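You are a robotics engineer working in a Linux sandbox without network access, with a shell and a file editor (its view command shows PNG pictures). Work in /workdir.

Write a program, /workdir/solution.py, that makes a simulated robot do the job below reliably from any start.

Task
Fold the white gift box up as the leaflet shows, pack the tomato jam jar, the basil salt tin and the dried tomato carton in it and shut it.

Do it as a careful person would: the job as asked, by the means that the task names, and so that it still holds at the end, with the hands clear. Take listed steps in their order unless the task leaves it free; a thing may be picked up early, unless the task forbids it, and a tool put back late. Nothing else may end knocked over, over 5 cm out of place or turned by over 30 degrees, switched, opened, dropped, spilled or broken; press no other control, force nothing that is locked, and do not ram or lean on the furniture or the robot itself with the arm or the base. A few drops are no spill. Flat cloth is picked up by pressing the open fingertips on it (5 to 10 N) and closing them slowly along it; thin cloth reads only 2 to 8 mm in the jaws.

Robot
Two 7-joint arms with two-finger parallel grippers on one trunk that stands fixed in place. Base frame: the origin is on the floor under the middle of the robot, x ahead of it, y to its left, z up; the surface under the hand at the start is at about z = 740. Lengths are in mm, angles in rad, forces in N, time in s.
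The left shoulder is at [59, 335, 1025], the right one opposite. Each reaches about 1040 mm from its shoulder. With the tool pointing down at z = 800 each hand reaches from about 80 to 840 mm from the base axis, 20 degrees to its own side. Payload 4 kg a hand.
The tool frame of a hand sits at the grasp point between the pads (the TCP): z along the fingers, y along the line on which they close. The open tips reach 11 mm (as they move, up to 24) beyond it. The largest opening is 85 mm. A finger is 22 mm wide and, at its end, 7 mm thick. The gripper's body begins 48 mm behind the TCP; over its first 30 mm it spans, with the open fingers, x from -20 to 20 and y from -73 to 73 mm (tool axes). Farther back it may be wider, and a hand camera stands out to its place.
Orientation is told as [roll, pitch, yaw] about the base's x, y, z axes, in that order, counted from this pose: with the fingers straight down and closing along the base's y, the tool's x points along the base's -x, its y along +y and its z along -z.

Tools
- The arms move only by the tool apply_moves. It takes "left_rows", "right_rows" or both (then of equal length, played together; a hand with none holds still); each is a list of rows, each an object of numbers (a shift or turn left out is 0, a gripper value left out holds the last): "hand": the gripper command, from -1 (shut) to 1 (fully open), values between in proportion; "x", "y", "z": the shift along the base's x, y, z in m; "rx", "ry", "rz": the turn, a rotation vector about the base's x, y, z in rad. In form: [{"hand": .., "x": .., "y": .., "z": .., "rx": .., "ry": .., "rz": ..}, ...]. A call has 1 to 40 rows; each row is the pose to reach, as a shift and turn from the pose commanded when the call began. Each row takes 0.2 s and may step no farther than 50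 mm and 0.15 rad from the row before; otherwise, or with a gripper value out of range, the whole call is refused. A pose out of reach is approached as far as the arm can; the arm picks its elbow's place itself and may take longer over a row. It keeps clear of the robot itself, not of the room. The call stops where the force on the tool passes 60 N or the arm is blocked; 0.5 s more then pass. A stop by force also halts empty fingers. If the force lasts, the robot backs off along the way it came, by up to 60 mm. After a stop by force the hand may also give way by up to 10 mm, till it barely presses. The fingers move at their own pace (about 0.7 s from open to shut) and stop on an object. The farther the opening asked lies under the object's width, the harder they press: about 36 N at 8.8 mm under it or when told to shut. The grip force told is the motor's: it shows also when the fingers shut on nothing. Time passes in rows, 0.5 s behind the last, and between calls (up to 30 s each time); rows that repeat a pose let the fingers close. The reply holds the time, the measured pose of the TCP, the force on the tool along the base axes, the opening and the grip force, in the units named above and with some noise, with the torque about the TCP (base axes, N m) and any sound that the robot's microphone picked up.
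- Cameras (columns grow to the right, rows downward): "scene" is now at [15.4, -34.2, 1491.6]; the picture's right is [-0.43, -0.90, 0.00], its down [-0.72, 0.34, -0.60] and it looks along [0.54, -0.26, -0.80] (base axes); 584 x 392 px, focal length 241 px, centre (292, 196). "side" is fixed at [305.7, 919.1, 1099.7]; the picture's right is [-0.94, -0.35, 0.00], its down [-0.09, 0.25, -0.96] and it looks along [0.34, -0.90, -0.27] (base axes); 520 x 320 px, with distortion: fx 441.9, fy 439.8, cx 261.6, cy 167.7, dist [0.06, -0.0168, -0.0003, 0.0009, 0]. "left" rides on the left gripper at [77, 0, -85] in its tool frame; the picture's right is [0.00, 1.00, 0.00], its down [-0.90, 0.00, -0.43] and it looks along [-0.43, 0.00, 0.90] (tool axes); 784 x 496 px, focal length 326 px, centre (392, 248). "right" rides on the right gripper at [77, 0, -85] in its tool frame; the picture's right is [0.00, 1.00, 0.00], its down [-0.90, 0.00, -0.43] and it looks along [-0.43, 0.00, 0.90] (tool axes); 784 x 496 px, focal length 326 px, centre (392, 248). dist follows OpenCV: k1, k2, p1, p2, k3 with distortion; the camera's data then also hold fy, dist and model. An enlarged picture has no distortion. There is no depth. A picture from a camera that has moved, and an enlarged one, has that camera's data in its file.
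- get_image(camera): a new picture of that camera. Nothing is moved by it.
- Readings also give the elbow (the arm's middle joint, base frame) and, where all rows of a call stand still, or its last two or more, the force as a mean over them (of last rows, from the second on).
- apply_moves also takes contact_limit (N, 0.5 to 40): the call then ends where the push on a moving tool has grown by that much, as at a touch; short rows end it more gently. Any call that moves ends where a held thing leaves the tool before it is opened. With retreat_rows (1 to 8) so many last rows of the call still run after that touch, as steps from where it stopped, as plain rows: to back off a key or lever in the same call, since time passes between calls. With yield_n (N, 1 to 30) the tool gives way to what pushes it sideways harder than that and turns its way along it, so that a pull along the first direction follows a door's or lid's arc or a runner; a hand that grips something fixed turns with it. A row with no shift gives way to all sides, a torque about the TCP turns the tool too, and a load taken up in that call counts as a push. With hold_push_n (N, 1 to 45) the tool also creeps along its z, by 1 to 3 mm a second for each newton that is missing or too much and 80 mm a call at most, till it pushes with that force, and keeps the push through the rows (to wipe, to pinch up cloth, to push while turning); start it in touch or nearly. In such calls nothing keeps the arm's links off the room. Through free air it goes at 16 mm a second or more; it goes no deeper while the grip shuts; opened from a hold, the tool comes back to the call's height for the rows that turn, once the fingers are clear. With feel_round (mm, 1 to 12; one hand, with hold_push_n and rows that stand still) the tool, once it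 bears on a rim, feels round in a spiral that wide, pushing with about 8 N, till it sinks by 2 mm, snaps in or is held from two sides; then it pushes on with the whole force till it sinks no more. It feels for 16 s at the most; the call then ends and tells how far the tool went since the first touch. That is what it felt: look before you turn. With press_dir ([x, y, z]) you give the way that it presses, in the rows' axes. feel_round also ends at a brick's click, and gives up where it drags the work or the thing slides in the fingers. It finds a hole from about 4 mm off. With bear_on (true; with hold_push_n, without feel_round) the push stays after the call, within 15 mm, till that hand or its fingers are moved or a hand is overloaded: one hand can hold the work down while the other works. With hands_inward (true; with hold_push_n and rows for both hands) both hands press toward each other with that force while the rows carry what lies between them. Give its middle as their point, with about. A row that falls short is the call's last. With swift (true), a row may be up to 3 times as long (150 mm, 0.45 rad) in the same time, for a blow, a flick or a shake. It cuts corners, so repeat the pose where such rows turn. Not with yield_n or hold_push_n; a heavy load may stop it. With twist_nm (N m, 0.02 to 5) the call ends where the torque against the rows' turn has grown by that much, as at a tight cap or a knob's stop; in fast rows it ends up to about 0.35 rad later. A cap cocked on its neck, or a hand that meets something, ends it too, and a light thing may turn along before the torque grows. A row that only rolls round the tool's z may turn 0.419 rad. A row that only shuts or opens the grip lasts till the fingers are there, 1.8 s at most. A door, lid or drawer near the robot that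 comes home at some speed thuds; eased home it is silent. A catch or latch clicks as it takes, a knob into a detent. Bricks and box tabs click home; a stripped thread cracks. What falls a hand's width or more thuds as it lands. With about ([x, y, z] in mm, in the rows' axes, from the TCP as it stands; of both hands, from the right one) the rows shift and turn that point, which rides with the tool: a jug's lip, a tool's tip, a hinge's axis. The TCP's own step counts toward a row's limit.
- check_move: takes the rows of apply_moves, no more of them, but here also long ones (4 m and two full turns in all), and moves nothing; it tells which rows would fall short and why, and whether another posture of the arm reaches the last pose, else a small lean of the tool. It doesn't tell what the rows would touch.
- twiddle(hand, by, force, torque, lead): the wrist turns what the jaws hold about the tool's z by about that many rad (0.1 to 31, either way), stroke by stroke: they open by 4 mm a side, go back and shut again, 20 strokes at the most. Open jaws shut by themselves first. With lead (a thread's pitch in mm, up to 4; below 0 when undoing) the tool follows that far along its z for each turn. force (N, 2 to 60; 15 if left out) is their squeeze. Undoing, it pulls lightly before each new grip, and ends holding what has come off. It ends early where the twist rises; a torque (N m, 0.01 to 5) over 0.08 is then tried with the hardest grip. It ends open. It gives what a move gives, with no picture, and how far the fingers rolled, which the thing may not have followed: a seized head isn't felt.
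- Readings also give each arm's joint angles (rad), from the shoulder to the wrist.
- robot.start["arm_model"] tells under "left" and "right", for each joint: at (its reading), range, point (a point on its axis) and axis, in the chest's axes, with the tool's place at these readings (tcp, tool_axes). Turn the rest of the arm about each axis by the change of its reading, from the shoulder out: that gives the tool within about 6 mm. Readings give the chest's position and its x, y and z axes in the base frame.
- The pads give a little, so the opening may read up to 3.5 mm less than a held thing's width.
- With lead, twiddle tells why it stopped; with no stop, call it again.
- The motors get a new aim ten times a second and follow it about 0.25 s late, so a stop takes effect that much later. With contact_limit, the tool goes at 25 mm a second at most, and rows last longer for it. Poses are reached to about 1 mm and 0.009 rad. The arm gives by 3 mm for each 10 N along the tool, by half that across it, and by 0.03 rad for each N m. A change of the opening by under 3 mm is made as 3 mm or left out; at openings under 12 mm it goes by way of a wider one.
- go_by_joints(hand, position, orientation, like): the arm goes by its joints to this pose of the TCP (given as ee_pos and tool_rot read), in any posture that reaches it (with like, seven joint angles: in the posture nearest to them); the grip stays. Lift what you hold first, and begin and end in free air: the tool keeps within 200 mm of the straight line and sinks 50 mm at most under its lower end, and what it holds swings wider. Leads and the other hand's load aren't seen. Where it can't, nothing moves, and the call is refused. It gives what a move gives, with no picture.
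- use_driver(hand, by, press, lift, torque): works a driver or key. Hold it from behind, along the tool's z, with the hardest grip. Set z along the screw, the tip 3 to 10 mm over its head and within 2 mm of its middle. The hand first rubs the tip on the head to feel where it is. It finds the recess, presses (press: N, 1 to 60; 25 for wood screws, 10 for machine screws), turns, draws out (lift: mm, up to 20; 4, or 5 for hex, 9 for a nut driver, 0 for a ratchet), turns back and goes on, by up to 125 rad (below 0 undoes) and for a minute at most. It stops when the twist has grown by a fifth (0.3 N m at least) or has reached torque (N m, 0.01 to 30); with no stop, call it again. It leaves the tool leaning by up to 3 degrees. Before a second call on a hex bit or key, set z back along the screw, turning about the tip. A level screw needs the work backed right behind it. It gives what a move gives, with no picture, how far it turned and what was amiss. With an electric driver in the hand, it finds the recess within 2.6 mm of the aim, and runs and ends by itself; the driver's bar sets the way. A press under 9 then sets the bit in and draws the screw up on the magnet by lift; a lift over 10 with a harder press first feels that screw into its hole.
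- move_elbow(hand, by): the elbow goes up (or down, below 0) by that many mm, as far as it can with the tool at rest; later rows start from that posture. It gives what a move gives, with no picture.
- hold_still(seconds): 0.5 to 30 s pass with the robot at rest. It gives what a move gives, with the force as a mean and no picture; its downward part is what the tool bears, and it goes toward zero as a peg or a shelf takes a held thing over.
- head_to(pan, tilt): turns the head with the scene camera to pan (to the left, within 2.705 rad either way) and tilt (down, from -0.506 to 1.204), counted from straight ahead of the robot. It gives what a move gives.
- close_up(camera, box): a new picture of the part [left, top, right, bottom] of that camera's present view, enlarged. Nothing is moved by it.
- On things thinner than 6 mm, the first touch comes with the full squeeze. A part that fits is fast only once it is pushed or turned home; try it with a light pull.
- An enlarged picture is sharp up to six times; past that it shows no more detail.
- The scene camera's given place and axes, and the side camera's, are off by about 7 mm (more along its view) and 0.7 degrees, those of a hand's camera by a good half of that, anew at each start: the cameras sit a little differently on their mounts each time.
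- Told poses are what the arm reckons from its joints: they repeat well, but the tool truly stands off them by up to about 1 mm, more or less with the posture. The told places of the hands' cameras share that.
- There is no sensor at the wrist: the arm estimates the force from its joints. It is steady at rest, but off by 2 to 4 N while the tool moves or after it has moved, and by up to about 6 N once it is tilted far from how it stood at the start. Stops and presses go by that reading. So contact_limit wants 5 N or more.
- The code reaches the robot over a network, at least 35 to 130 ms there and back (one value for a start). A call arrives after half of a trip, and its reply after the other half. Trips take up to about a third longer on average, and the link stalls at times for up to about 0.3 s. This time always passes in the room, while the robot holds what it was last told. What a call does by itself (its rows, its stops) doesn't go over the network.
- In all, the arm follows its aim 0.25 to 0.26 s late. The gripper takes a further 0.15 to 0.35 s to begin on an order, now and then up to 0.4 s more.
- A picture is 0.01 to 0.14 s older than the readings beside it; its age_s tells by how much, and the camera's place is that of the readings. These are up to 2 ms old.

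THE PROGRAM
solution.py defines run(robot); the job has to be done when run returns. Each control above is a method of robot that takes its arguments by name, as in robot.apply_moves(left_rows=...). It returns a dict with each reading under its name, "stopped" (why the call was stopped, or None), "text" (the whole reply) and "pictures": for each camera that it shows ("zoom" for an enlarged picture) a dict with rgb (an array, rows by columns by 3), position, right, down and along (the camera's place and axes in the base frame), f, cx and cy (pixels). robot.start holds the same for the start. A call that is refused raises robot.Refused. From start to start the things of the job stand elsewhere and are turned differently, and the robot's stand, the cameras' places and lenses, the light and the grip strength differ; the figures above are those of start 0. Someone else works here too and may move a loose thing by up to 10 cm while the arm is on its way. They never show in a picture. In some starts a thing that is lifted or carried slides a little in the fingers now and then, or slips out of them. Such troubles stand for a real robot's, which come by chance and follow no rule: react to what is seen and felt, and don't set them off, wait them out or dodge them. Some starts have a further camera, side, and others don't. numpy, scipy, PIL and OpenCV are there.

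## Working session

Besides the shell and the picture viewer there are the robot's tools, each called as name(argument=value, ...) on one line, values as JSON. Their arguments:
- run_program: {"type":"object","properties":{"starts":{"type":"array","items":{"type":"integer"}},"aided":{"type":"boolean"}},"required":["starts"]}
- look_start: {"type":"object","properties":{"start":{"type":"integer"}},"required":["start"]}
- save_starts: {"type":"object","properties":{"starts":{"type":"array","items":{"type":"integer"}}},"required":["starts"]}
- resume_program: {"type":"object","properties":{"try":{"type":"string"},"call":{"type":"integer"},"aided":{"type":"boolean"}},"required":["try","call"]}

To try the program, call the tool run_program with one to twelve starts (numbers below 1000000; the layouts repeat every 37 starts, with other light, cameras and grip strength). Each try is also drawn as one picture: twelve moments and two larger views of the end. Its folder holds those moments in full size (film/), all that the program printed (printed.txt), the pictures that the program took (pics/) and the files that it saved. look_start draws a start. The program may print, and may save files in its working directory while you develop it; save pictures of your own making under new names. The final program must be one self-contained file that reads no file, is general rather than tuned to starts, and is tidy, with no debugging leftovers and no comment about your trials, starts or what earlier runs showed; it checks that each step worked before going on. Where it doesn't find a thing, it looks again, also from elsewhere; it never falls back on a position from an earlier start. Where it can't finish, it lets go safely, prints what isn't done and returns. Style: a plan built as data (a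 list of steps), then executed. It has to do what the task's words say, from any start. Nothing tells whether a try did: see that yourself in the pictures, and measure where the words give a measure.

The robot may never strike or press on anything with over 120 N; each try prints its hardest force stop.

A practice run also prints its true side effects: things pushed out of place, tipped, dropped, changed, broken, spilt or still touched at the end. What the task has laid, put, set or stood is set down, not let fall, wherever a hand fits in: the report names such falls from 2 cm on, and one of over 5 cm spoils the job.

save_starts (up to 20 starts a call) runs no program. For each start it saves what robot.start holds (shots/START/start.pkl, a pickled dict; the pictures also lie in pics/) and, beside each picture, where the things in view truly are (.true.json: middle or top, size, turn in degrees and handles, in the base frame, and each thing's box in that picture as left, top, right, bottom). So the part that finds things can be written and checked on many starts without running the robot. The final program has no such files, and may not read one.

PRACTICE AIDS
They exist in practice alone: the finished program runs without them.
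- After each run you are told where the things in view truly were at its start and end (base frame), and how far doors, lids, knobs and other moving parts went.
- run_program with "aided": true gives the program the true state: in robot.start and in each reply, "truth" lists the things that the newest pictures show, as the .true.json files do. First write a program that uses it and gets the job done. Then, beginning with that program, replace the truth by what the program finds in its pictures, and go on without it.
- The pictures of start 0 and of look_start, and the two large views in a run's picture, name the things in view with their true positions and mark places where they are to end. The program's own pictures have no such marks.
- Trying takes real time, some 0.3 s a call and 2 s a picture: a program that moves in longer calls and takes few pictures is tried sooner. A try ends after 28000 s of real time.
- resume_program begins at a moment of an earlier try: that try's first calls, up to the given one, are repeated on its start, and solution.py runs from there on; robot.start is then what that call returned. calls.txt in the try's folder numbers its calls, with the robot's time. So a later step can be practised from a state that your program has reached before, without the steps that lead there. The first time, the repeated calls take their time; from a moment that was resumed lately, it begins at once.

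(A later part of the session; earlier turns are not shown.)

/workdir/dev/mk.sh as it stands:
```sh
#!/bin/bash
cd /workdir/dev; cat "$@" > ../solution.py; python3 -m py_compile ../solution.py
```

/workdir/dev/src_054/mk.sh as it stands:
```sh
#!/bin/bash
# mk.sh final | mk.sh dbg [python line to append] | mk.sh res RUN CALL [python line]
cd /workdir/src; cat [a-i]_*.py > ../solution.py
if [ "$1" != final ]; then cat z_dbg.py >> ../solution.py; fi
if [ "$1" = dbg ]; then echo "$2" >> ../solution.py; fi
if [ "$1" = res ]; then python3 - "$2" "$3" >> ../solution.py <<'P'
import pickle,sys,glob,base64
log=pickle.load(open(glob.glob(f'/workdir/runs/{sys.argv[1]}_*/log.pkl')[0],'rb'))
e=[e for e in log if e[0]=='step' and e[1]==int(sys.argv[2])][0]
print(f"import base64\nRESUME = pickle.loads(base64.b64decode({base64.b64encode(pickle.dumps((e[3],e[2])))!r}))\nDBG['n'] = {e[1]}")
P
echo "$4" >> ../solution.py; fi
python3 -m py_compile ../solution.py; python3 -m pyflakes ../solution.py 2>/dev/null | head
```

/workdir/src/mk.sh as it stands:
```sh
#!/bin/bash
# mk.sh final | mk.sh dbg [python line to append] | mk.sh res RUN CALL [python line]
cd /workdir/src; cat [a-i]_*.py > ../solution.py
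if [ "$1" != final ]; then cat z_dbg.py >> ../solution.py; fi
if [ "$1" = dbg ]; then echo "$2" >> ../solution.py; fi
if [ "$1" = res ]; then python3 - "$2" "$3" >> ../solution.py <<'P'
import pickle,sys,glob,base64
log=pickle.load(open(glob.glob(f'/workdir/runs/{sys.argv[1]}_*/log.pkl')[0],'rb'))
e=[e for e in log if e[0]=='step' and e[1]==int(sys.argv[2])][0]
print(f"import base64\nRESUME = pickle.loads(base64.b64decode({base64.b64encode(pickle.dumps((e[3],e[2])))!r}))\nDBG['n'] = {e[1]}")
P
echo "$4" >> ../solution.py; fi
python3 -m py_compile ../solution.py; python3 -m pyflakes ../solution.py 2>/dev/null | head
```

```bash
cd /workdir/src; cat d_goods.py e_arms.py f_job.py
```

```text
# ---------------------------------------------------------------- the goods

def drum(radius, low, high):
    return vec(*[(radius * cos(a), radius * sin(a), z) for a in range(0, 360, 15) for z in (low, high)])


def ramp(values, zero, one):
    return np.clip((values - zero) / (one - zero), 0, 1)


@dataclass(eq=False)
class Good:
    """A thing to pack. Its solid is the part that has its colour, told by how much greener and bluer it is than the table."""
    name: str
    width: float
    length: float
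    height: float
    solid: np.ndarray
    colour: Callable
    spot: tuple


TIN = Good("basil salt tin", 51, 51, 26, drum(25.5, 0, 26),
           lambda green, blue: 0.6 * ramp(green, 0.08, 0.2) + 0.4 * ramp(green, 0.28, 0.38), (-36, -17))
JAR = Good("tomato jam jar", 43, 43, 39, drum(20, 33, 39),
           lambda green, blue: ramp(blue, -0.05, -0.19) * ramp(blue, -0.55, -0.42) * ramp(green, -0.1, -0.03), (36, -17))
CARTON = Good("dried tomato carton", 42, 70, 26, vec(*[(x, y, z) for x in (-35, 35) for y in (-21, 21) for z in (0, 26)]),
              lambda green, blue: ramp(blue, -0.3, -0.5) * ramp(green, -0.3, -0.15), (0, 46))
GOODS = (TIN, JAR, CARTON)


def colour_layer(good, view):
    tint = view.tint - view.wood
    wood = ((np.abs(tint) < (0.08, 0.12)).all(-1) & view.free).astype(np.float32)
    tint = tint - cv2.blur(tint * wood[..., None], (91, 91)) / (cv2.blur(wood, (91, 91))[..., None] + 0.02)
    return (good.colour(tint[..., 0], tint[..., 1]) * view.free).astype(np.float32)


def slide_silhouette(good, view, layer, place, floor):
    """Shift the good's silhouette over the picture to where its colour fills it and ends at it."""
    middle = vec(place[0], place[1], floor + good.solid[:, 2].mean())
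    pixel = view.project(middle)
    corners = view.project(good.solid @ turn("z", place[2]).T + vec(place[0], place[1], floor)) - pixel
    size = np.abs(corners).max()
    half, slack, band = int(1.3 * size) + 3, int(size) + 2, 2 * max(2, round(size / 7)) + 1
    solid = np.zeros((2 * half + 1,) * 2, np.uint8)
    cv2.fillConvexPoly(solid, cv2.convexHull(np.round((corners + half) * 16).astype(np.int32)), 1, shift=4)
    disc = cv2.getStructuringElement(cv2.MORPH_ELLIPSE, (band, band))
    rim, around = solid - cv2.erode(solid, disc), cv2.dilate(solid, disc) - solid
    stencil = (0.6 * rim / rim.sum() + 0.4 * solid / solid.sum() - around / around.sum()).astype(np.float32)
    patch = cv2.getRectSubPix(layer, (2 * (half + slack) + 1,) * 2, tuple(pixel))
    _, score, _, shift = cv2.minMaxLoc(cv2.matchTemplate(patch, stencil, cv2.TM_CCORR))
    return score, vec(*view.on_level(pixel + shift - slack, middle[2])[:2], place[2])


def find_good(good, view, floor=TABLE):
    """Where the picture shows the good standing upright, as (x, y, yaw), or None. On card, only strong colour counts."""
    layer = colour_layer(good, view)
    if floor > TABLE:
        layer = ramp(layer, 0.6, 1)
    _, _, stats, centres = cv2.connectedComponentsWithStats((cv2.blur(layer, (2, 2)) > 0.8).astype(np.uint8))
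    best, place = 0.42, None
    for area, centre in zip(stats[1:, cv2.CC_STAT_AREA], centres[1:]):
        x, y, z = seed = view.on_level(centre, floor + good.solid[:, 2].mean())
        scale = (seed - view.eye()) @ view.axes[2] / view.f
        if not (scale > 0.2 and 250 < x < 1080 and -470 < y < 450 and 80 < area * scale ** 2 < 15000):
            continue
        tried = vec(x, y, 0)
        for turns in (range(0, 180, 12), range(-9, 10, 3)) if good.length > good.width else ([0], [0]):
            score, tried = max((slide_silhouette(good, view, layer, tried + vec(0, 0, a), floor) for a in turns), key=lambda r: r[0])
        if score > best:
            best, place = score, tried
    return place


# ---------------------------------------------------------------- the arms

TIP = 24.0
DOWN = np.diag([-1.0, 1.0, -1.0])
CAMERA_BACK, CAMERA_FRONT, CAMERA_OUT = 0, 180, 270
FACE = -11.0
SHOULDERS = {hand: vec(59, s * 335, 1025) for hand, s in SIGN.items()}
WRIST, REACH = 309.5, 724.0


class Pose(NamedTuple):
    at: np.ndarray
    axes: np.ndarray
    opening: float = 0.0

    def shifted(self, by):
        return self._replace(at=self.at + by)

    def wrist(self):
        return self.at - WRIST * self.axes[:, 2]


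def within_reach(hand, pose):
    """The pose, leant toward the shoulder about its fingertip as far as the arm's length makes necessary."""
    tip = pose.at + TIP * pose.axes[:, 2]
    for _ in range(60):
        if np.linalg.norm(pose.wrist() - SHOULDERS[hand]) <= REACH:
            break
        axes = turn(unit(np.cross(pose.axes[:, 2], tip - SHOULDERS[hand])), 0.5) @ pose.axes
        pose = Pose(tip - TIP * axes[:, 2], axes, pose.opening)
    return pose


def finger(box, u, v, w, spin, lean_u=0.0, lean_v=0.0, opening=0.0, edge=0.0, depth=TIP):
    """The tool with its tip at (u, v, w) and its top leaning toward +u and +v.

    Spin 0 has the camera on the lid's side and 270 toward +u. With edge=FACE it is the tip's
    edge on the side away from the camera that lies at the point.
    """
    axes = turn("z", box.yaw) @ turn("x", -lean_v) @ turn("y", lean_u) @ turn("z", spin - 90) @ DOWN
    return Pose(box.at(u, v, w) - axes @ vec(edge, 0, depth), axes, opening)


def lean_and_heading(hand, axes):
    """Split an orientation into a lean and a turn about the vertical, within the span that the wrist allows."""
    upright = Rotation.align_vectors([[0, 0, -1]], [axes[:, 2]])[0]
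    x = upright.apply(axes[:, 0])
    s = SIGN[hand]
    return -upright.as_rotvec(), s * (wrap(s * math.degrees(math.atan2(-x[1], -x[0])) - 135) + 135)


def turning(hand, a, b, count=4):
    """Poses from a to b that keep the wrist off its stop."""
    (lean_a, head_a), (lean_b, head_b) = lean_and_heading(hand, a.axes), lean_and_heading(hand, b.axes)
    return [Pose(a.at + k * (b.at - a.at), Rotation.from_rotvec(lean_a + k * (lean_b - lean_a)).as_matrix()
                 @ turn("z", head_a + k * (head_b - head_a)) @ DOWN, b.opening) for k in np.arange(1, count + 1) / count]


class Arms:
    """Moves the hands along lists of poses and keeps track of what they were last told."""

    def __init__(self, robot):
        self.robot, self.state = robot, robot.start
        self.aim = {hand: self.pose(hand) for hand in HANDS}
        self.clicks = 0

    def pose(self, hand):
        axes = Rotation.from_euler("xyz", self.state[f"{hand}_tool_rot"]).as_matrix() @ DOWN
        return Pose(vec(*self.state[f"{hand}_ee_pos"]), axes, min(85.0, self.state[f"{hand}_opening"]))

    def lag(self, hand):
        """How far the hand is held off its aim; the arm is a spring, so this tells the push."""
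        return self.pose(hand).at - self.aim[hand].at

    def call(self, name, **arguments):
        try:
            self.state = getattr(self.robot, name)(**arguments)
        except self.robot.Refused as refusal:
            raise Stuck(f"{name} was refused: {refusal}")
        self.clicks += sum(line.count("click") for line in self.state["text"].splitlines() if line.startswith("heard"))

    def aim_where_it_is(self, hands):
        for hand in hands:
            self.aim[hand] = self.pose(hand)._replace(opening=self.aim[hand].opening)

    def rows(self, paths, step, swing):
        """Both hands' paths, cut into equally many rows of at most step mm and swing rad."""
        rows = {hand: [self.aim[hand]] for hand in paths}
        for i in range(max(map(len, paths.values()))):
            legs = {}
            for hand, path in paths.items():
                a, b = rows[hand][-1], within_reach(hand, path[min(i, len(path) - 1)])
                legs[hand] = a, b, Rotation.from_matrix(b.axes @ a.axes.T).as_rotvec()
            need = max(max(np.linalg.norm(b.at - a.at) / step, np.linalg.norm(spin) / swing, 0.01 * abs(b.opening - a.opening))
                       for a, b, spin in legs.values())
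            count = math.ceil(need - 1e-3)
            for hand, (a, b, spin) in legs.items():
                rows[hand] += [Pose(a.at + k * (b.at - a.at), Rotation.from_rotvec(k * spin).as_matrix() @ a.axes, b.opening)
                               for k in np.arange(1, count + 1) / max(count, 1)]
        return rows

    def move(self, paths, step=30.0, swing=0.12, wait=1, airborne=False, **options):
        """Play the paths. An airborne right arm near the side wall goes in short stretches and minds its elbow."""
        rows = {hand: poses[1:] + poses[-1:] * wait for hand, poses in self.rows(paths, step, swing).items()}
        near_wall = airborne and any(pose.wrist()[1] < -120 for pose in rows.get("right", ()))
        length = 4 if near_wall else 40
        for first in range(0, max(map(len, rows.values())), length):
            if near_wall:
                self.mind_elbow()
            batch = {hand: poses[first:first + length] for hand, poses in rows.items()}
            self.call("apply_moves", **options,
                      **{f"{hand}_rows": [self.row(hand, pose) for pose in poses] for hand, poses in batch.items()})
            self.aim.update({hand: poses[-1] for hand, poses in batch.items()})
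            short = [line for line in self.state["text"].splitlines() if "out of reach" in line]
            if self.state["stopped"] or short:
                self.aim_where_it_is(HANDS if "commanded pose is now the measured" in self.state["text"] else paths)
                raise Stuck(self.state["stopped"] or short[0])

    def row(self, hand, pose):
        aim = self.aim[hand]
        values = (pose.opening / 42.5 - 1, *(pose.at - aim.at) / 1000, *Rotation.from_matrix(pose.axes @ aim.axes.T).as_rotvec())
        return dict(zip(("hand", "x", "y", "z", "rx", "ry", "rz"), map(float, values)))

    def go(self, hand, *poses, **how):
        self.move({hand: poses}, **how)

    def push(self, hand):
        return self.state[f"{hand}_contact_force"][2]

    def press(self, hand, pose, force, brace=0):
        """Come down on what lies a little above pose and bear on it with about this force, braced by a sideways shift."""
        idle = self.push(hand)
        self.go(hand, pose, step=6)
        sunk = self.lag(hand)[2]
        if sunk < 2:
            raise Stuck("nothing lies under the fingertip")
        stiffness = np.clip((self.push(hand) - idle) / sunk, 1.5, 3.5)
        if force / stiffness > sunk + 2:
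            self.go(hand, pose.shifted(brace + vec(0, 0, sunk - force / stiffness)), step=4)

    def travel(self, goals, height=110):
        """Up, across and down. Two hands that have far to turn do it apart, each on its own side."""
        ends = {}
        for hand, goal in goals.items():
            top = max(TABLE + TIP + height, goal.at[2])
            ends[hand] = [pose.shifted(vec(0, 0, max(0, top - pose.at[2]))) for pose in (self.aim[hand], goal)]
        far = any(abs(lean_and_heading(hand, a.axes)[1] - lean_and_heading(hand, b.axes)[1]) > 60 for hand, (a, b) in ends.items())
        middle = np.mean([pose.at[1] for pair in ends.values() for pose in pair])
        paths = {}
        for hand, pair in ends.items():
            s = SIGN[hand]
            apart = [pose.shifted(vec(0, s * max(0, 160 - s * (pose.at[1] - middle)), 0)) for pose in pair]
            a, b = apart if far and len(goals) == 2 else pair
            paths[hand] = [pair[0], a, *turning(hand, a, b), pair[1], goals[hand]]
        self.move(paths, step=40, swing=0.145, airborne=True)

    def mind_elbow(self):
        """Bring the right elbow up if it hangs out toward the side wall."""
        elbow = vec(*self.state["right_elbow"]) - SHOULDERS["right"]
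        arm = unit(self.pose("right").wrist() - SHOULDERS["right"])
        if elbow[1] < 170 and unit(elbow - (elbow @ arm) * arm) @ unit(np.cross(arm, [0, 0, 1])) > 0.25:
            self.call("move_elbow", hand="right", by=200)

    def back_off(self):
        """Let go of any card and draw both hands back along their fingers, clear of the work."""
        self.mind_elbow()
        self.move({hand: [aim._replace(opening=max(aim.opening, 12))] for hand, aim in self.aim.items()}, wait=3)
        self.move({hand: [aim.shifted(self.lag(hand) - 50 * aim.axes[:, 2] * (aim.at[2] < TABLE + 220))]
                   for hand, aim in self.aim.items()}, step=10, wait=2)
        self.aim_where_it_is(HANDS)


# ---------------------------------------------------------------- what is known of the work

LOCKED = {"front wall": 90, "wall top": 84, "inner wall": 95, "left side": 89, "right side": 89,
          "left front ear": 90, "right front ear": 90}


class Job:
    def __init__(self, robot):
        self.robot, self.arms = robot, Arms(robot)
        self.mounts = {camera: np.zeros(6) for camera in (*HANDS, "scene")}
        self.box = Box(580, 60, 50)
        self.found = self.calibrated = self.locked = False
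        self.places = {}
        self.packed = {}
        self.lane = 170.0
        self.table_edge = None
        self.drag_gain = 1.15

    def view(self, camera):
        return View(camera, self.robot.get_image(camera=camera)["pictures"][camera], self.mounts[camera])

    def clear_height(self):
        """A height at which a fingertip passes over the box."""
        placed = self.box.placings()
        return 45 - TABLE + max((PANELS[name].corners @ r.T + t)[:, 2].max() for name, (r, t) in placed.items())

    def travel(self, **goals):
        self.arms.travel(goals, max(100, self.clear_height()))

    def views_of_box(self, nudge=0):
        """Both hands' pictures of the box, taken from above its two sides."""
        x, y, _ = self.box.at(0, 55, 0)
        over = Box(np.clip(x + nudge, 380, 600), np.clip(y, -60, 220), 90)
        self.travel(**{hand: finger(over, s * 80, 0, 150, s * CAMERA_OUT, s * 15) for hand, s in SIGN.items()})
        return [self.view(hand) for hand in HANDS]

    def look(self, expected=None):
        """Bring the box's place and folds up to date; look from elsewhere if the pictures don't bear it out."""
        for nudge in (0, -60, 60):
            views = self.views_of_box(nudge)
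            box = find_box(self.box, views, expected or {}, LOCKED if self.locked else (), not self.calibrated)
            if box:
                self.box = box
                return views
        raise Stuck("the box can't be made out")

    def note_goods(self, views):
        for good in GOODS:
            places = [place for place in (find_good(good, view) for view in views) if place is not None]
            if places:
                self.places[good] = places[0]
```

```bash
cd /workdir/src; cat g_fold.py
```

```text
# ---------------------------------------------------------------- steps: getting the blank into place

FRONT_WORK_X, LID_WORK_X = 485.0, 548.0


def survey(job):
    """Find the blank and the goods, and bring both arms into a posture in which the wrists turn freely."""
    arms = job.arms
    views = [job.view(camera) for camera in (*HANDS, "scene")]
    for hand, s in SIGN.items():
        arms.call("go_by_joints", hand=hand, position=[430, s * 250, 1000], orientation=[0, 0, math.pi],
                  like=[-0.1, 0.4, -0.5, 1.6, 0.2, 1.2, -0.3] if hand == "left" else [0.2, 0.4, 0, 1.6, 0, 1.2, 0])
        arms.aim_where_it_is([hand])
    arms.call("head_to", pan=-0.05, tilt=0.9)
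    views.append(job.view("scene"))
    job.note_goods(views)
    job.box = search_box(Box(580, 60, 50), views[:3], 200, 180)[0]
    job.box = fit_box(job.box, views[:3], {}, calibrate=True)
    job.look()
    job.found = True
    beside = [place[1] + good.length / 2 + (185 if place[0] < 680 else 120) for good, place in job.places.items()]
    job.lane = float(np.clip(max(beside, default=200), 170, 215))


def drag_cost(job, way):
    """How near the blank comes to the goods and to the things at the back and left, on a way through these places."""
    rim = np.concatenate([panel.corners + k * (np.roll(panel.corners, -1, 0) - panel.corners)
                          for panel in PANELS.values() for k in (0, 0.25, 0.5, 0.75)])
    places = [a + k * (b - a) for a, b in zip(way, way[1:]) for k in np.linspace(0, 1, 9)]
    rims = np.array([(rim @ turn("z", yaw).T)[:, :2] + (x, y) for x, y, yaw in places])
    room = [max(700, rims[0, :, 0].max()) - rims[..., 0].max(), max(530, rims[0, :, 1].max()) - rims[..., 1].max()]
    for good, place in job.places.items():
        gaps = np.linalg.norm(rims - place[:2], axis=-1).min(1) - good.length / 2
        room.append(gaps.min() - min(30, gaps[0]))
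    return -np.minimum(room, 0).sum() + 0.02 * sum(np.linalg.norm((b - a) * (1, 1, 2)) for a, b in zip(way, way[1:]))


def drag_blank(job):
    """Slide and turn the blank under two fingertips, one stretch of the way to the work place."""
    box = job.box
    here, goal = vec(box.x, box.y, 90 + wrap(box.yaw - 90)), vec(FRONT_WORK_X, job.lane, 90)
    ways = [[here, here + (goal - here) * (kx, ky, kt) + (0, dy, 0), goal]
            for kx in (0, 0.5, 1) for ky, dy in ((0.5, 0), (1, 0), (1, 50)) for kt in (0, 0.3, 0.6, 1)]
    way = min([[here, goal]] + ways, key=lambda way: drag_cost(job, way) + 0.5 * len(way))
    stretch = (way[1] - here) * job.drag_gain
    stretch *= min(1, 60 / max(abs(stretch[2]), 1))

    def fingers(w, *ks):
        spots = [Box(box.x + k * stretch[0], box.y + k * stretch[1], 90 + (k - 0.5) * stretch[2]) for k in ks]
        return {hand: [finger(spot, s * 105, 0, w, s * 245, s * 12) for spot in spots] for hand, s in SIGN.items()}

    job.travel(**{hand: poses[0] for hand, poses in fingers(14, 0).items()})
    job.arms.move(fingers(-1, 0), step=4)
    job.arms.move(fingers(-1, *np.linspace(0, 1, 9)), step=10, swing=0.06)
    job.arms.move(fingers(14, 1), step=8, wait=0)
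    job.box = Box(*(here + stretch / job.drag_gain))
    job.look()


def blank_in_place(job):
    return abs(job.box.x - FRONT_WORK_X) < 18 and abs(job.box.y - job.lane - 5) < 18 and abs(wrap(job.box.yaw - 90)) < 5


def calibrate(job):
    """Find how the hand cameras sit on their mounts, from pictures of the flat blank taken from three sides."""
    views = []
    for spin, v, lean_v in ((CAMERA_FRONT, 140, -10), (CAMERA_BACK, -60, 10)):
        job.travel(**{hand: finger(job.box, s * 160, v, 160, spin, s * 15, lean_v) for hand, s in SIGN.items()})
        views += [job.view(hand) for hand in HANDS]
    views += job.views_of_box()
    box = fit_box(job.box, views, {}, calibrate=True, rounds=ROUNDS[:1] + ROUNDS)
    job.calibrated = share(box, views, 3) > 0.6 and share(box, views[-2:]) > 0.6
    if job.calibrated:
        job.box = box
    else:
        job.look()


# ---------------------------------------------------------------- steps: folding

def holder(box, hand, u, v, w, lean):
    """A fingertip on the card, leaning to its own side to leave room for the other hand."""
    return finger(box, u, v, w, SIGN[hand] * CAMERA_OUT, SIGN[hand] * lean)


def lift_edge(job, hand, edge, crease, length, fold, preload):
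    """Press a fingertip against a panel's cut edge and carry it up round the crease.

    edge(a, w) is the pose with the fingertip a out from the box's middle and w high.
    Returns how far out the crease was felt to lie.
    """
    arms = job.arms
    out = edge(1, 0).at - edge(0, 0).at
    if fold > 35:
        arms.go(hand, edge(crease + length + 9, 14), edge(crease + 20, 24), step=6)
        return crease
    fold = fold if fold > 4 else 0
    low = (length - preload) * sin(fold) + 1 if fold else -4
    arms.go(hand, edge(crease + length + 9, length * sin(fold) if fold else low), step=6)
    arms.go(hand, edge(crease + length * cos(fold) - 1, length * sin(fold) if fold else low),
            edge(crease + (length - preload) * cos(fold), low), step=5)
    radius, felt = length - preload, crease
    for _ in range(2):
        felt += (arms.lag(hand) @ out) / cos(fold) - preload
        if abs(felt - crease) > 14:
            raise Stuck("the panel's edge wasn't felt")
        arms.go(hand, edge(felt + radius * cos(fold), max(low, -0.5)), step=3)
    crease = felt
    arms.go(hand, *[edge(crease + radius * cos(a), 1 + radius * sin(a)) for a in np.arange(fold + 4, 57, 4)], step=3, wait=0)
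    if np.linalg.norm(arms.lag(hand)) < 4:
        raise Stuck("the fingertip slipped off the panel's edge")
    return crease


def bend_over(job, hand, edge, crease, length, low):
    """Push a raised panel right over, so that it springs back to stand upright."""
    def path(*points):
        return [edge(crease + a * length / 48, w * length / 48 if w > 0 else w, 0) for a, w in points]

    job.arms.go(hand, *path((8, 31), (-3, 34), (-19, 30), (-31, 18), (-35, low)), step=5, wait=2)
    job.arms.go(hand, *path((-31, 25), (-7, 38), (24, 38)), step=8)


def fold_up(job, hand, name, crease, length, v, hold_u, hold_lean, low):
    """Fold a side or a wing upright with the hand on its side, while the other holds the card down."""
    box, s, other = job.box, SIGN[hand], OTHER[hand]

    def edge(a, w, lean=-5):
        return finger(box, s * a, v, w, s * CAMERA_OUT, s * lean, edge=FACE)

    job.travel(**{hand: edge(crease + length + 9, 12), other: holder(box, other, s * hold_u, v, 12, hold_lean)})
    job.arms.press(other, holder(box, other, s * hold_u, v, -3, hold_lean), 42, brace=3 * (edge(1, 0).at - edge(0, 0).at))
    crease = lift_edge(job, hand, edge, crease, length, box.folds[name], preload=7 + length / 4.8)
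    bend_over(job, hand, edge, crease, length, low)


def fold_side(job, hand):
    fold_up(job, hand, f"{hand} side", 86.5, 48.1, 0, hold_u=0, hold_lean=25, low=2)


def fold_wing(job, hand):
    fold_up(job, hand, f"{hand} wing", 82, 39.5, 215, hold_u=8, hold_lean=20, low=-6)


def fold_ear(job, hand, end, over):
    """Sweep an ear of a raised side inward, past square; end is -1 at the front and 1 at the back."""
    box, s, other = job.box, SIGN[hand], OTHER[hand]

    def behind(angle, gap=0):
        off = 1.5 + gap + 11 * abs(cos(angle)) + 10 * abs(sin(angle))
        u, v = 86.5 - 38 * sin(angle) + off * cos(angle), 78.3 + 38 * cos(angle) + off * sin(angle)
        return finger(box, s * u, end * v, 20, s * CAMERA_OUT)

    job.travel(**{hand: behind(0, gap=42), other: holder(box, other, 0, -end * 20, 12, 20)})
    job.arms.press(other, holder(box, other, 0, -end * 20, -3, 20), 16)
    job.arms.go(hand, *map(behind, np.linspace(0, over, 18)), step=8, wait=2)
    job.arms.go(hand, *map(behind, np.linspace(over, 60, 8)), step=12)


def front_finger(box, out, w, lean=0):
    return finger(box, 0, -out, w, CAMERA_FRONT, lean_v=lean, edge=FACE)


def inner_finger(box, v, w):
    return finger(box, 0, v, w, CAMERA_BACK, -8, 28, edge=FACE)


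def curl_inner_wall(job):
    """Break the inner wall's crease while the front wall still lies flat."""
    arms = job.arms
    outer, inner = partial(front_finger, job.box), partial(inner_finger, job.box)
    job.travel(left=outer(195, 25, 4), right=inner(25, 25))
    arms.press("right", inner(25, 2), 28)
    arms.go("left", outer(190, -7, 4), step=5)
    arms.go("left", outer(168, -7, 4), step=4)
    arms.go("left", *[outer(133 + 32 * cos(a), 1 + 32 * sin(a), 4) for a in range(0, 61, 5)], outer(135, 33, 4), step=3, wait=0)
    arms.go("left", outer(152, 52, 4), outer(188, 60), step=10, wait=0)


def roll_front(job):
    """Raise the front wall, then roll the inner wall over the ears until its tabs click into the slots."""
    arms = job.arms
    outer, inner = partial(front_finger, job.box), partial(inner_finger, job.box)
    risen, clicks = min(job.box.folds["front wall"], 78), arms.clicks

    def arc(angle, radius):
        return outer(81.5 + radius * cos(angle), 1.5 + radius * sin(angle), -0.4 * max(0, angle - 50))

    job.travel(left=outer(195, 12) if risen < 12 else arc(risen - 5, 120), right=inner(25, 25))
    arms.press("right", inner(25, 2), 28)
    if risen < 12:
        arms.go("left", outer(150, 13), outer(132, 15), outer(126, 18), step=5, wait=0)
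    else:
        arms.go("left", arc(risen + 2, 95), arc(risen + 8, 68), arc(risen + 12, 47), step=5, wait=0)
    arms.go("left", *[arc(a, 47) for a in np.linspace(max(25, risen + 15), 95, 15)], step=5, wait=0)
    arms.go("left", outer(73, 45, -22), step=4)
    if arms.lag("left")[2] < 6:
        raise Stuck("the fingertip isn't on top of the front wall")
    arms.go("right", inner(25, 30), inner(0, 100), inner(-52, 98), inner(-50, 72), step=12)
    for a in range(0, 81, 20):
        arms.go("right", inner(-77 + 30 * cos(a), 52 - 30 * sin(a)), step=4, wait=0)
        if arms.lag("right")[2] > 20 or arms.lag("left")[2] < 4:
            raise Stuck("the inner wall doesn't roll in")
    arms.go("right", inner(-76, 20), step=3)
    arms.go("right", inner(-81, 20), step=3)
    arms.go("right", inner(-86, 20), step=3)
    arms.go("left", outer(68, 36, -22), step=4)
    for w in (31, 26, 22):
        arms.go("left", finger(job.box, 0, -66, w, CAMERA_FRONT, 8, -5, edge=FACE), step=4, swing=0.06, wait=2)
        if arms.clicks >= clicks + 2:
            job.locked, job.box = True, job.box.folded(LOCKED)
        if job.locked or arms.push("left") > 46:
            break
    arms.go("right", inner(-40, 25), inner(-10, 90), step=12)
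    arms.go("left", outer(70, 55, -8), outer(85, 110, -22), step=10)


def find_table_edge(job):
    """Feel, beside the lid, how near to the robot the table still bears a fingertip."""
    for x in range(225, 400, 25):
        spot = Box(x, job.box.y - 175, 90)
        if x == 225:
            job.travel(right=finger(spot, 0, 0, 12, -CAMERA_OUT, -10))
        job.arms.go("right", finger(spot, 0, 0, 12, -CAMERA_OUT, -10), finger(spot, 0, 0, -6, -CAMERA_OUT, -10), step=6, wait=2)
        borne = job.arms.lag("right")[2] > 3
        job.arms.go("right", finger(spot, 0, 0, 12, -CAMERA_OUT, -10), step=9, wait=0)
        if borne:
            job.table_edge = x
            return


def flap_work_x(job):
    return job.table_edge + 345


def shift_tray(job, to_x):
    """Take the tray by its front wall and move it along the table."""
    arms, box, goal = job.arms, job.box, Box(to_x(job), job.lane, 90)

    def wall(place, w, opening):
        return finger(place, 0, -78.1, w, CAMERA_OUT, 10, opening=opening)

    job.travel(left=wall(box, 70, 36), right=finger(box, -220, 60, 150, -CAMERA_OUT, -15))
    arms.go("left", wall(box, 24, 36), wall(box, 24, 0), step=12, wait=4)
    if not 6 < arms.pose("left").opening < 15:
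        raise Stuck("the front wall isn't between the fingers")
    arms.go("left", wall(box, 26, 0), wall(goal, 26, 0), wall(goal, 24, 0), step=12, swing=0.05)
    job.box = replace(goal, folds=box.folds)
    arms.go("left", wall(goal, 24, 30), wait=3)
    arms.go("left", wall(goal, 80, 30), step=20, wait=0)


def tray_at(job, to_x):
    return abs(job.box.x - to_x(job)) < 12 and abs(job.box.y - job.lane) < 20 and abs(wrap(job.box.yaw - 90)) < 5


def fold_flap(job, over=105):
    """Crease the lid's flap only part way: what spring is left in it holds the shut lid."""
    arms, box = job.arms, job.box

    def edge(a, w, lean=-5):
        return finger(box, 0, a, w, CAMERA_BACK, -12, lean, edge=FACE)

    def hold(w):
        return finger(box, 0, 185, w, CAMERA_FRONT, 12, -20)

    def arc(angle):
        return edge(crease + 30 * cos(angle), 1.5 + 30 * sin(angle), 0)

    job.travel(left=hold(12), right=edge(331, 12))
    arms.press("left", hold(-3), 42, brace=3 * (edge(1, 0).at - edge(0, 0).at))
    crease = lift_edge(job, "right", edge, 282.6, 39, box.folds["flap"], preload=15)
    arms.go("right", *map(arc, np.linspace(75, over, 6)), step=5, wait=2)
    _, v, w = (arms.pose("right").at - edge(crease, 1.5, 0).at) @ turn("z", box.yaw)
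    arms.go("right", arc(2 * over - math.degrees(math.atan2(w, v))))
    arms.go("right", arc(over), arc(90), edge(crease + 32, 32, 0), step=8)


def under_lid(box, wall, lid, out, lean, back=0):
    """The right fingers against the lid's outer face, out from its crease, with the back wall and lid at these folds."""
    slope = wall + lid
    v, w = 81.5 + 48 * cos(wall) + out * cos(slope) + 1.5 * sin(slope), 1.5 + 48 * sin(wall) + out * sin(slope) - 1.5 * cos(slope)
    return finger(box, 0, v, w, CAMERA_BACK, -15, lean, edge=FACE, depth=TIP - back)


def shovel_up(box, start):
    """The way on which the right fingers slide under the lid's end and push the back wall upright."""
    return ([under_lid(box, start, 0, 160, 15 + max(0, start - 10) / 2, 14)]
            + [under_lid(box, wall, 4, 154, 10 + wall / 2, 14) for wall in (14, 20, 30, 40, 50) if wall > start + 3]
            + [under_lid(box, wall, 7, out, 35) for wall, out in ((55, 136), (65, 130), (75, 125), (85, 125), (90, 125))])


def raise_back(job):
    """Break the back wall's crease by swinging the lid on a wing, then push the wall upright."""
    arms, box = job.arms, job.box

    def hold(w):
        return finger(box, -5, 5, w, CAMERA_FRONT, 18, -14)

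    def wing(w, opening, swung=0):
        pose = finger(box, -82 + 0.07 * w, 215, w, CAMERA_BACK, 4, 20, opening)
        crease, swing = box.at(0, 81.5, 1.5), turn(turn("z", box.yaw)[:, 0], swung)
        return Pose(crease + swing @ (pose.at - crease), swing @ pose.axes, opening)

    rest = box.folds["back wall"]
    job.travel(left=hold(14), right=wing(60, 36, rest))
    arms.press("left", hold(-3), 24)
    arms.go("right", wing(14, 36, rest), wing(14, 0, rest), step=12, wait=4)
    if arms.pose("right").opening < 1.5:
        raise Stuck("the wing isn't between the fingers")
    arms.go("right", *[wing(14, 0, a) for a in (*np.linspace(rest, 48, 9), 34, 20)], step=10)
    arms.go("right", wing(14, 36, 20), wait=3)
    arms.go("right", wing(75, 36, 20), step=20, wait=0)
    arms.travel({"right": under_lid(box, 6, 0, 180, 15, 14)}, height=120)
    arms.go("right", *shovel_up(box, 8), under_lid(box, 90, 12, 125, 35), step=12, wait=2)
    arms.go("right", under_lid(box, 70, 7, 130, 35), under_lid(box, 50, 7, 140, 35), under_lid(box, 36, 2, 154, 30, 14),
            under_lid(box, 30, 0, 160, 25, 14), under_lid(box, 30, 0, 200, 25, 14), step=20)
    job.box = box.folded({"back wall": 36})


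def shut_lid(job):
    """The right hand swings the lid over; the left holds the tray and tucks the flap in behind the front wall."""
    arms, box = job.arms, job.box
    rest = box.folds["back wall"]

    def on_lid(lid, out, sink, lean):
        v, w = 81.5 - out * sin(lid) + (1.5 - sink) * cos(lid), 49.4 + out * cos(lid) + (1.5 - sink) * sin(lid)
        return finger(box, 0, v, w, CAMERA_BACK, -12, lean, edge=FACE if lean <= 90 - lid else -FACE, depth=TIP + 1.4)

    def at_wall(v, w, lean):
        return finger(box, 0, v, w, CAMERA_FRONT, 12, -lean, edge=FACE)

    job.travel(left=at_wall(-70, 68, 24), right=under_lid(box, rest - 8, 0, 195, 25, 14))
    arms.go("left", at_wall(-70, 57, 24), at_wall(-66, 45, 24), step=6)
    arms.go("right", *shovel_up(box, rest - 6), step=12)
    arms.go("right", on_lid(25, 115, 1, 35), on_lid(40, 90, 1, 30), on_lid(50, 60, 2, 25), on_lid(54, 40, 2, 20), step=10)
    arms.go("left", at_wall(-72, 63, 24), at_wall(-115, 80, 8), step=12)
    arms.go("right", on_lid(66, 40, 2, 15), step=4)
    arms.go("left", at_wall(-94, 79, 8), at_wall(-87, 68, 8), at_wall(-78, 60, 8), at_wall(-69, 56, 8), step=4, wait=2)
    arms.go("left", at_wall(-68, 42, 8), step=5)
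    arms.go("right", on_lid(66, 40, 0, 15), on_lid(67, 110, 0, 20), step=12)
    arms.go("right", on_lid(76, 92, 2, 16), on_lid(81, 92, 2, 16), step=5, wait=2)
    arms.go("left", at_wall(-70, 55, 8), at_wall(-105, 62, 8), step=6)
    arms.go("right", on_lid(90, 100, 2.5, 10), step=4, wait=2)
    arms.go("right", on_lid(90, 100, -10, 10), on_lid(90, -100, -170, 10), step=15)
```

```bash
cd /workdir/src; cat h_pack.py i_plan.py z_dbg.py; cat ../tl.py
```

```text
# ---------------------------------------------------------------- steps: packing

SHOULDER = SHOULDERS["right"]
STEEPEST_IN_BOX = 30


class Grip(NamedTuple):
    """How the right hand takes a good: leaning back from the direction yaw, with the fingers closing across it."""
    good: Good
    yaw: float
    lean: float
    width: float

    def pose(self, x, y, yaw, lift, spread):
        """The hand with the good's foot at (x, y), lift above the table, and the fingers spread wider than the good."""
        tip = max(5 + 11 * sin(self.lean), self.good.height - 22)
        return finger(Box(x, y, yaw), 0, 0, tip + lift, CAMERA_OUT, -self.lean, opening=min(85, self.width + spread), depth=22)

    def over(self, place):
        pose = self.pose(*place[:2], self.yaw, 0, 24)
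        return pose.shifted(-100 * pose.axes[:, 2])

    def fits_box(self):
        return self.width == self.good.width and self.lean <= STEEPEST_IN_BOX


def choose_grip(job, good, place):
    """The most upright grip that the arm reaches, with the open fingers clear of the other goods."""
    away = math.degrees(math.atan2(place[1] - SHOULDER[1], place[0] - SHOULDER[0]))
    if good.length > good.width:
        ways = [(away + wrap(place[2] + quarter - away, 180), width) for quarter, width in ((0, good.width), (90, good.length))]
    else:
        ways = [(away + off, good.width) for off in range(-60, 81, 20)]

    def cost(grip):
        pose = grip.pose(*place[:2], grip.yaw, 0, 24)
        if max(np.linalg.norm(pose.wrist() + vec(0, 0, up) - SHOULDER) for up in (0, 65)) > REACH - 8:
            return math.inf
        fingers = [pose.at[:2] + s * (pose.opening / 2 + 6) * pose.axes[:2, 1] for s in (1, -1)]
        gap = min([np.linalg.norm(f - there[:2]) - other.length / 2 - 14 for other, there in job.places.items()
                   if other is not good for f in fingers] + [15])
        walled = max(0, SHOULDER[1] + 20 - pose.wrist()[1])
        return grip.lean + 0.05 * abs(grip.yaw - away - 20) - 4 * gap + 0.3 * walled + 100 * (not grip.fits_box())

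    grip = min((Grip(good, yaw, lean, width) for yaw, width in ways for lean in range(15, 61, 3)), key=cost)
    if cost(grip) == math.inf:
        raise Stuck(f"the {good.name} is out of reach")
    return grip


def hunt(job, good):
    """Look for a good that isn't where it was: with the head, and with the right hand from several places."""
    for x, y in ((480, -160), (700, -160), (420, 40), (640, 100)):
        job.arms.travel({"right": finger(Box(x, y, 20), 0, 0, 210, CAMERA_OUT, -25, opening=60)}, job.clear_height())
        for camera in ("right", "scene", "left"):
            place = find_good(good, job.view(camera))
            if place is not None:
                return place
    raise Stuck(f"the {good.name} is nowhere to be seen")


def pick(job, good):
    """Hover over the good until the picture shows it right under the fingers, then take it."""
    arms = job.arms
    place = job.places.pop(good, None)
    for _ in range(5):
        if place is None:
            place = hunt(job, good)
        grip = choose_grip(job, good, place)
        arms.travel({"right": grip.over(place)}, job.clear_height() if arms.aim["right"].at[1] > job.box.y - 130 else 70)
        before, place = place, find_good(good, job.view("right"))
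        if place is not None and np.linalg.norm((place - before)[:2]) < 20:
            break
    else:
        raise Stuck(f"the {good.name} doesn't stay in view")
    job.places[good] = place
    grip = grip._replace(yaw=grip.yaw + (wrap(place[2] - grip.yaw, 90) if good.length > good.width else 0))
    down = grip.pose(*place[:2], grip.yaw, 0, 24)
    arms.go("right", down.shifted(-48 * down.axes[:, 2]), step=25, wait=0)
    arms.go("right", down, step=5, contact_limit=10)
    arms.go("right", grip.pose(*place[:2], grip.yaw, 0, -4), wait=4)
    check_hold(job, grip)
    return grip, place


def check_hold(job, grip):
    if not -3 < job.arms.pose("right").opening - grip.width < 4:
        raise Stuck(f"the {grip.good.name} isn't between the fingers")


def carry(job, grip, place, goal, floor, lift):
    """Carry the held good at this lift, set it down at goal on floor and let go."""
    arms = job.arms
    up, across = grip.pose(*place[:2], grip.yaw, lift, -4), grip.pose(*goal, lift, -4)
    arms.go("right", up, step=15, wait=0)
    check_hold(job, grip)
    arms.go("right", *turning("right", up, across), step=25, airborne=True)
    check_hold(job, grip)
    arms.go("right", grip.pose(*goal, floor + 12, -4), step=12, wait=0)
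    arms.go("right", grip.pose(*goal, floor, -4), step=4)
    down = grip.pose(*goal, floor, 9)
    arms.go("right", down, wait=3)
    arms.go("right", down.shifted(-50 * down.axes[:, 2]), down.shifted(-50 * down.axes[:, 2] + vec(0, 0, 60)), step=20)


def free_spot(job, good):
    """A place on the table within easy reach, as far as can be from the other goods and the box."""
    others = [place[:2] for other, place in job.places.items() if other is not good] + [vec(job.box.x, job.box.y - 90)]
    spots = [vec(x, y) for x in (520, 600, 680) for y in (-240, -160, -80)]
    return max(spots, key=lambda spot: min(min(np.linalg.norm(spot - other), 140) for other in others) + spot[0] / 100)


def pack(job, good):
    job.travel(left=finger(job.box, 250, 20, 170, CAMERA_OUT, 15))
    grip, place = pick(job, good)
    if not grip.fits_box():
        goal = vec(*free_spot(job, good), 25 if grip.width == good.width else -65)
        carry(job, grip, place, goal, 0, 45)
        job.places[good] = vec(*goal[:2], 25)
        grip, place = pick(job, good)
    carry(job, grip, place, vec(*job.box.at(*good.spot, 0)[:2], job.box.yaw), CARD, 62)
    place = find_good(good, job.view("right"), TABLE + CARD)
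    if place is not None and np.linalg.norm(job.box.local(vec(*place[:2], TABLE))[:2] - good.spot) < 12:
        job.packed[good] = place
        del job.places[good]
    else:
        job.places[good] = place


# ---------------------------------------------------------------- the plan

class Step(NamedTuple):
    """act is tried until done holds. After each try the box is looked at, unless expected (the folds it should leave) is None."""
    name: str
    act: Callable
    done: Callable
    expected: dict = None
    tries: int = 3


def folds_within(ranges):
    return lambda job: all(low <= job.box.folds[name] <= high for name, (low, high) in ranges.items())


def rolled(job):
    return job.box.folds["wall top"] + job.box.folds["inner wall"]


def side_step(hand):
    return Step(f"fold up the {hand} side", partial(fold_side, hand=hand), folds_within({f"{hand} side": (68, 105)}),
                {f"{hand} side": 81, f"{hand} front ear": -30, f"{hand} back ear": -30})


def ear_step(hand, end, over):
    name = f"{hand} {'front' if end < 0 else 'back'} ear"
    return Step(f"fold in the {name}", partial(fold_ear, hand=hand, end=end, over=over), folds_within({name: (72, 110)}), {name: 90})


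def wing_step(hand):
    name = f"{hand} wing"
    return Step(f"crease the {name}", partial(fold_wing, hand=hand), folds_within({name: (84, 110)}), {name: 92})


def shift_step(name, to_x):
    return Step(name, partial(shift_tray, to_x=to_x), partial(tray_at, to_x=to_x), {})


SHUT = {"back wall": 89, "lid": 91, "flap": 88}

PLAN = [
    Step("find the blank", survey, lambda job: job.found),
    Step("slide the blank to the work place", drag_blank, blank_in_place, tries=9),
    Step("check the hand cameras", calibrate, lambda job: job.calibrated),
    *[side_step(hand) for hand in HANDS],
    *[ear_step(hand, -1, 172) for hand in HANDS],
    Step("crease the inner wall", curl_inner_wall, lambda job: rolled(job) > 15, {"inner wall": 32}),
    Step("roll the front wall in", roll_front, lambda job: job.locked, {"front wall": 45}),
    *[ear_step(hand, 1, 175) for hand in HANDS],
    Step("find the table's edge", find_table_edge, lambda job: job.table_edge is not None),
    shift_step("bring the lid onto the table", flap_work_x),
    *[wing_step(hand) for hand in HANDS],
    Step("crease the flap", fold_flap, folds_within({"flap": (40, 100)}), {"flap": 50}),
    shift_step("bring the tray near", lambda job: LID_WORK_X),
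    Step("fold up the back wall", raise_back, folds_within({"back wall": (24, 95)}), {"back wall": 36, "lid": 0}),
    *[Step(f"pack the {good.name}", partial(pack, good=good), lambda job, good=good: good in job.packed, {}, 4) for good in GOODS],
    Step("shut the lid", shut_lid, folds_within({"back wall": (82, 98), "lid": (86, 100)}), SHUT),
]


def carry_out(job, step):
    for _ in range(step.tries):
        if step.done(job):
            break
        expected = step.expected
        try:
            step.act(job)
        except Stuck as trouble:
            print(f"{step.name}: {trouble}")
            job.arms.back_off()
            expected = expected or ({} if job.found else None)
        if expected is not None:
            job.look(expected)
    return step.done(job)


def run(robot):
    job = Job(robot)
    for index, step in enumerate(PLAN):
        try:
            done = carry_out(job, step)
        except Stuck as trouble:
            print(f"{step.name}: {trouble}")
            done = False
        if not done:
            print("Not done:", "; ".join(left.name for left in PLAN[index:]))
            return
    print("The box is folded, packed and shut.")


# ================= DEBUG LAYER =================
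import pickle, time, sys
ABBR = {"left side": "LS", "right side": "RS", "left front ear": "LFE", "right front ear": "RFE", "left back ear": "LBE", "right back ear": "RBE", "front wall": "FW", "wall top": "WT", "inner wall": "IW", "back wall": "BW", "lid": "LID", "flap": "FL", "left wing": "LW", "right wing": "RW"}
DBG = {"folds": dict.fromkeys(CREASES, 0.0), "pose": None, "log": [], "shown": dict.fromkeys(CREASES, 0.0), "job": None, "n": 0, "goods": {}}
LOGF = open("moves.txt", "w", buffering=1); STEPF = open("steps.txt", "w", buffering=1)
def _mine(n):
    n = n.replace("white gift box ", "").replace("lid wing", "wing").replace("lid flap", "flap")
    return n.replace("left", "R#").replace("right", "left").replace("R#", "right")
def _truth(r):
    for t in r.get("truth") or []:
        if t["name"] == "white gift box": DBG["pose"] = (*t["centre"][:2], t["yaw"], t["tilt"])
        elif "now" in t: DBG["folds"][_mine(t["name"])] = t["now"]
        elif "gift" not in t["name"] and "centre" in t: DBG["goods"][t["name"]] = (*t["centre"], t.get("yaw"), t.get("tilt"))
class Spy:
    def __init__(self, robot): self.r, self.start, self.Refused = robot, robot.start, robot.Refused
    def __getattr__(self, name):
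        def f(**kw):
            r = getattr(self.r, name)(**kw); _truth(r); DBG["n"] += 1
            if name == "get_image": DBG["log"].append(("pic", DBG["n"], kw["camera"], DBG["pose"], dict(DBG["folds"]), dict(DBG["goods"])))
            if "time_s" in r: DBG["t"] = r["time_s"]; DBG["r"] = r
            return r
        return f
def _line(arms, tag):
    r = arms.state; box = DBG["job"].box
    s = f"{DBG['n']} t={r['time_s']} {tag}"
    for h in HANDS:
        p = arms.pose(h); f = vec(*r[h + "_contact_force"]) @ turn("z", box.yaw)
        s += f" {h[0].upper()}{np.round(box.local(p.at + p.axes[:, 2] * TIP), 1).tolist()} e{np.linalg.norm(arms.lag(h)):.1f} f{np.round(f).astype(int).tolist()}" + (f" o{p.opening:.1f}" if p.opening > 1 else "")
    s += f" elb{r['right_elbow'][1]:.0f}"
    if DBG["pose"]: s += " box%.0f,%.0f,%.0f,%.0f" % DBG["pose"]
    for n in CREASES:
        if abs(DBG["folds"][n] - DBG["shown"][n]) >= 1.5: s += f" {ABBR[n]}={DBG['folds'][n]:.0f}"; DBG["shown"][n] = DBG["folds"][n]
    extra = [l[:200] for l in r["text"].split("\n") if not any(l.startswith(k) for k in ("time_s", "left_", "right_", "chest", "head", "stops so far", "left joints", "right joints"))]
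    print(s.replace(", ", ","), *extra, file=LOGF)
    if any("heard" not in e for e in extra): print("  !", DBG["n"], tag, *extra)
_move = Arms.move
def _m(self, *a, **k):
    f = sys._getframe(1)
    while f.f_code.co_name in ("go", "travel"): f = f.f_back
    try: _move(self, *a, **k)
    finally: _line(self, f"{f.f_code.co_name}:{f.f_lineno}")
Arms.move = _m
_look = Job.look
def _l(self, expected=None):
    before, t0 = self.box, time.process_time()
    try: views = _look(self, expected)
    finally: DBG["log"].append(("look", DBG["n"], (before.x, before.y, before.yaw, before.folds), expected, {k: v.copy() for k, v in self.mounts.items()}))
    b = self.box; s = f"  look {b.x:.0f},{b.y:.0f},{b.yaw:.1f} " + " ".join(f"{ABBR[n]}={b.folds[n]:.0f}" for n in expected or {})
    if DBG["pose"]:
        s += f" err {b.x - DBG['pose'][0]:.1f},{b.y - DBG['pose'][1]:.1f},{wrap(b.yaw - DBG['pose'][2]):.1f}"
        bad = {n: DBG["folds"][n] for n in CREASES if abs(b.folds[n] - DBG["folds"][n]) > 5}
        s += "".join(f" {ABBR[n]}:{b.folds[n]:.0f}!{v:.0f}" for n, v in bad.items())
        if OVERRIDE: self.box = b.folded(bad)
    s += " ag%d/%d" % agreement(b, views)
    print(s, file=LOGF)
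    DBG["last"] = s
    return views
Job.look = _l
_carry = carry_out
def carry_out(job, step):
    DBG["job"] = job; DBG["last"] = ""; n0 = DBG["n"]; count = [0]
    print("==", step.name, file=LOGF)
    def act(j): count[0] += 1; step.act(j)
    try: return _carry(job, step._replace(act=act))
    finally:
        print(f"{DBG['n']} t={DBG.get('t', 0):.0f} {step.name[-18:]} x{count[0]}{DBG['last']}", file=STEPF)
        state = {k: v for k, v in job.__dict__.items() if k not in ("robot", "arms", "box", "places", "packed")}
        state.update(box=(job.box.x, job.box.y, job.box.yaw, job.box.folds), places={g.name: p for g, p in job.places.items()}, packed={g.name: p for g, p in job.packed.items()},
                     aim={h: tuple(p) for h, p in job.arms.aim.items()})
        DBG["log"].append(("step", DBG["n"], step.name, pickle.loads(pickle.dumps(state))))
        pickle.dump(DBG["log"], open("log.pkl", "wb"))
_run = run
def run(robot):
    global PLAN
    _truth(robot.start)
    if RESUME:
        state, name = RESUME
        init = Job.__init__
        def patched(self, robot):
            init(self, robot); s = dict(state)
            self.box = Box(*s.pop("box")); by = {g.name: g for g in GOODS}
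            self.places = {by[k]: v for k, v in s.pop("places").items()}; self.packed = {by[k]: v for k, v in s.pop("packed").items()}
            self.arms.aim = {h: Pose(*p) for h, p in s.pop("aim").items()}; self.__dict__.update(s)
            DBG["folds"].update(self.box.folds); DBG["shown"].update(self.box.folds)
        Job.__init__ = patched
        PLAN = PLAN[[s.name for s in PLAN].index(name) + 1:]
    if UNTIL: PLAN = PLAN[:[s.name for s in PLAN].index(UNTIL) + 1]
    _run(Spy(robot))
OVERRIDE, RESUME, UNTIL = True, None, None
import pickle,json,glob,sys,os,numpy as np,cv2,time
from PIL import Image
src="".join(open(f).read() for f in sorted(glob.glob('/workdir/src/[a-i]_*.py')))
exec(src)
def pic(path):
    d=json.load(open(path.replace('.png','.json'))); d['rgb']=np.array(Image.open(path).convert('RGB')); return d
def rundir(r): return glob.glob(f'/workdir/runs/{r[0]:03d}_start{r[1]}' if isinstance(r,tuple) else f'/workdir/runs/{int(r):03d}_*')[0]
def log(r): return pickle.load(open(rundir(r)+'/log.pkl','rb'))
def pics(r):
    """list of (n, camera, pose, folds, goods, path)"""
    L=[e for e in log(r) if e[0]=='pic']
    P=sorted(glob.glob(rundir(r)+'/pics/*.png'),key=lambda p:int(os.path.basename(p).split('_')[0]))
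    return L,P[-len(L):]
def draw(p,view,box,reach=3,scale=2):
    im=cv2.resize(p['rgb'],None,fx=scale,fy=scale,interpolation=cv2.INTER_CUBIC)
    index,flat,pixels,per_mm,miss=match_edges(box,view,reach)
    for q,m in zip(pixels,miss):
        cv2.circle(im,tuple(int(round((c+0.5)*scale-0.5)) for c in q),2,(0,200,0) if abs(m)<1.5 else (255,0,0),-1)
    return im
def save(ims,path='/workdir/v.png',cols=2,width=1500):
    while len(ims)%cols: ims.append(np.zeros_like(ims[0]))
    im=np.vstack([np.hstack(ims[i:i+cols]) for i in range(0,len(ims),cols)])
    if im.shape[1]>width: im=cv2.resize(im,None,fx=width/im.shape[1],fy=width/im.shape[1],interpolation=cv2.INTER_AREA)
    Image.fromarray(im).save(path)
```

```bash
cd /workdir/src; ./mk.sh dbg 'OVERRIDE=False'
```

```text
(no output)
```

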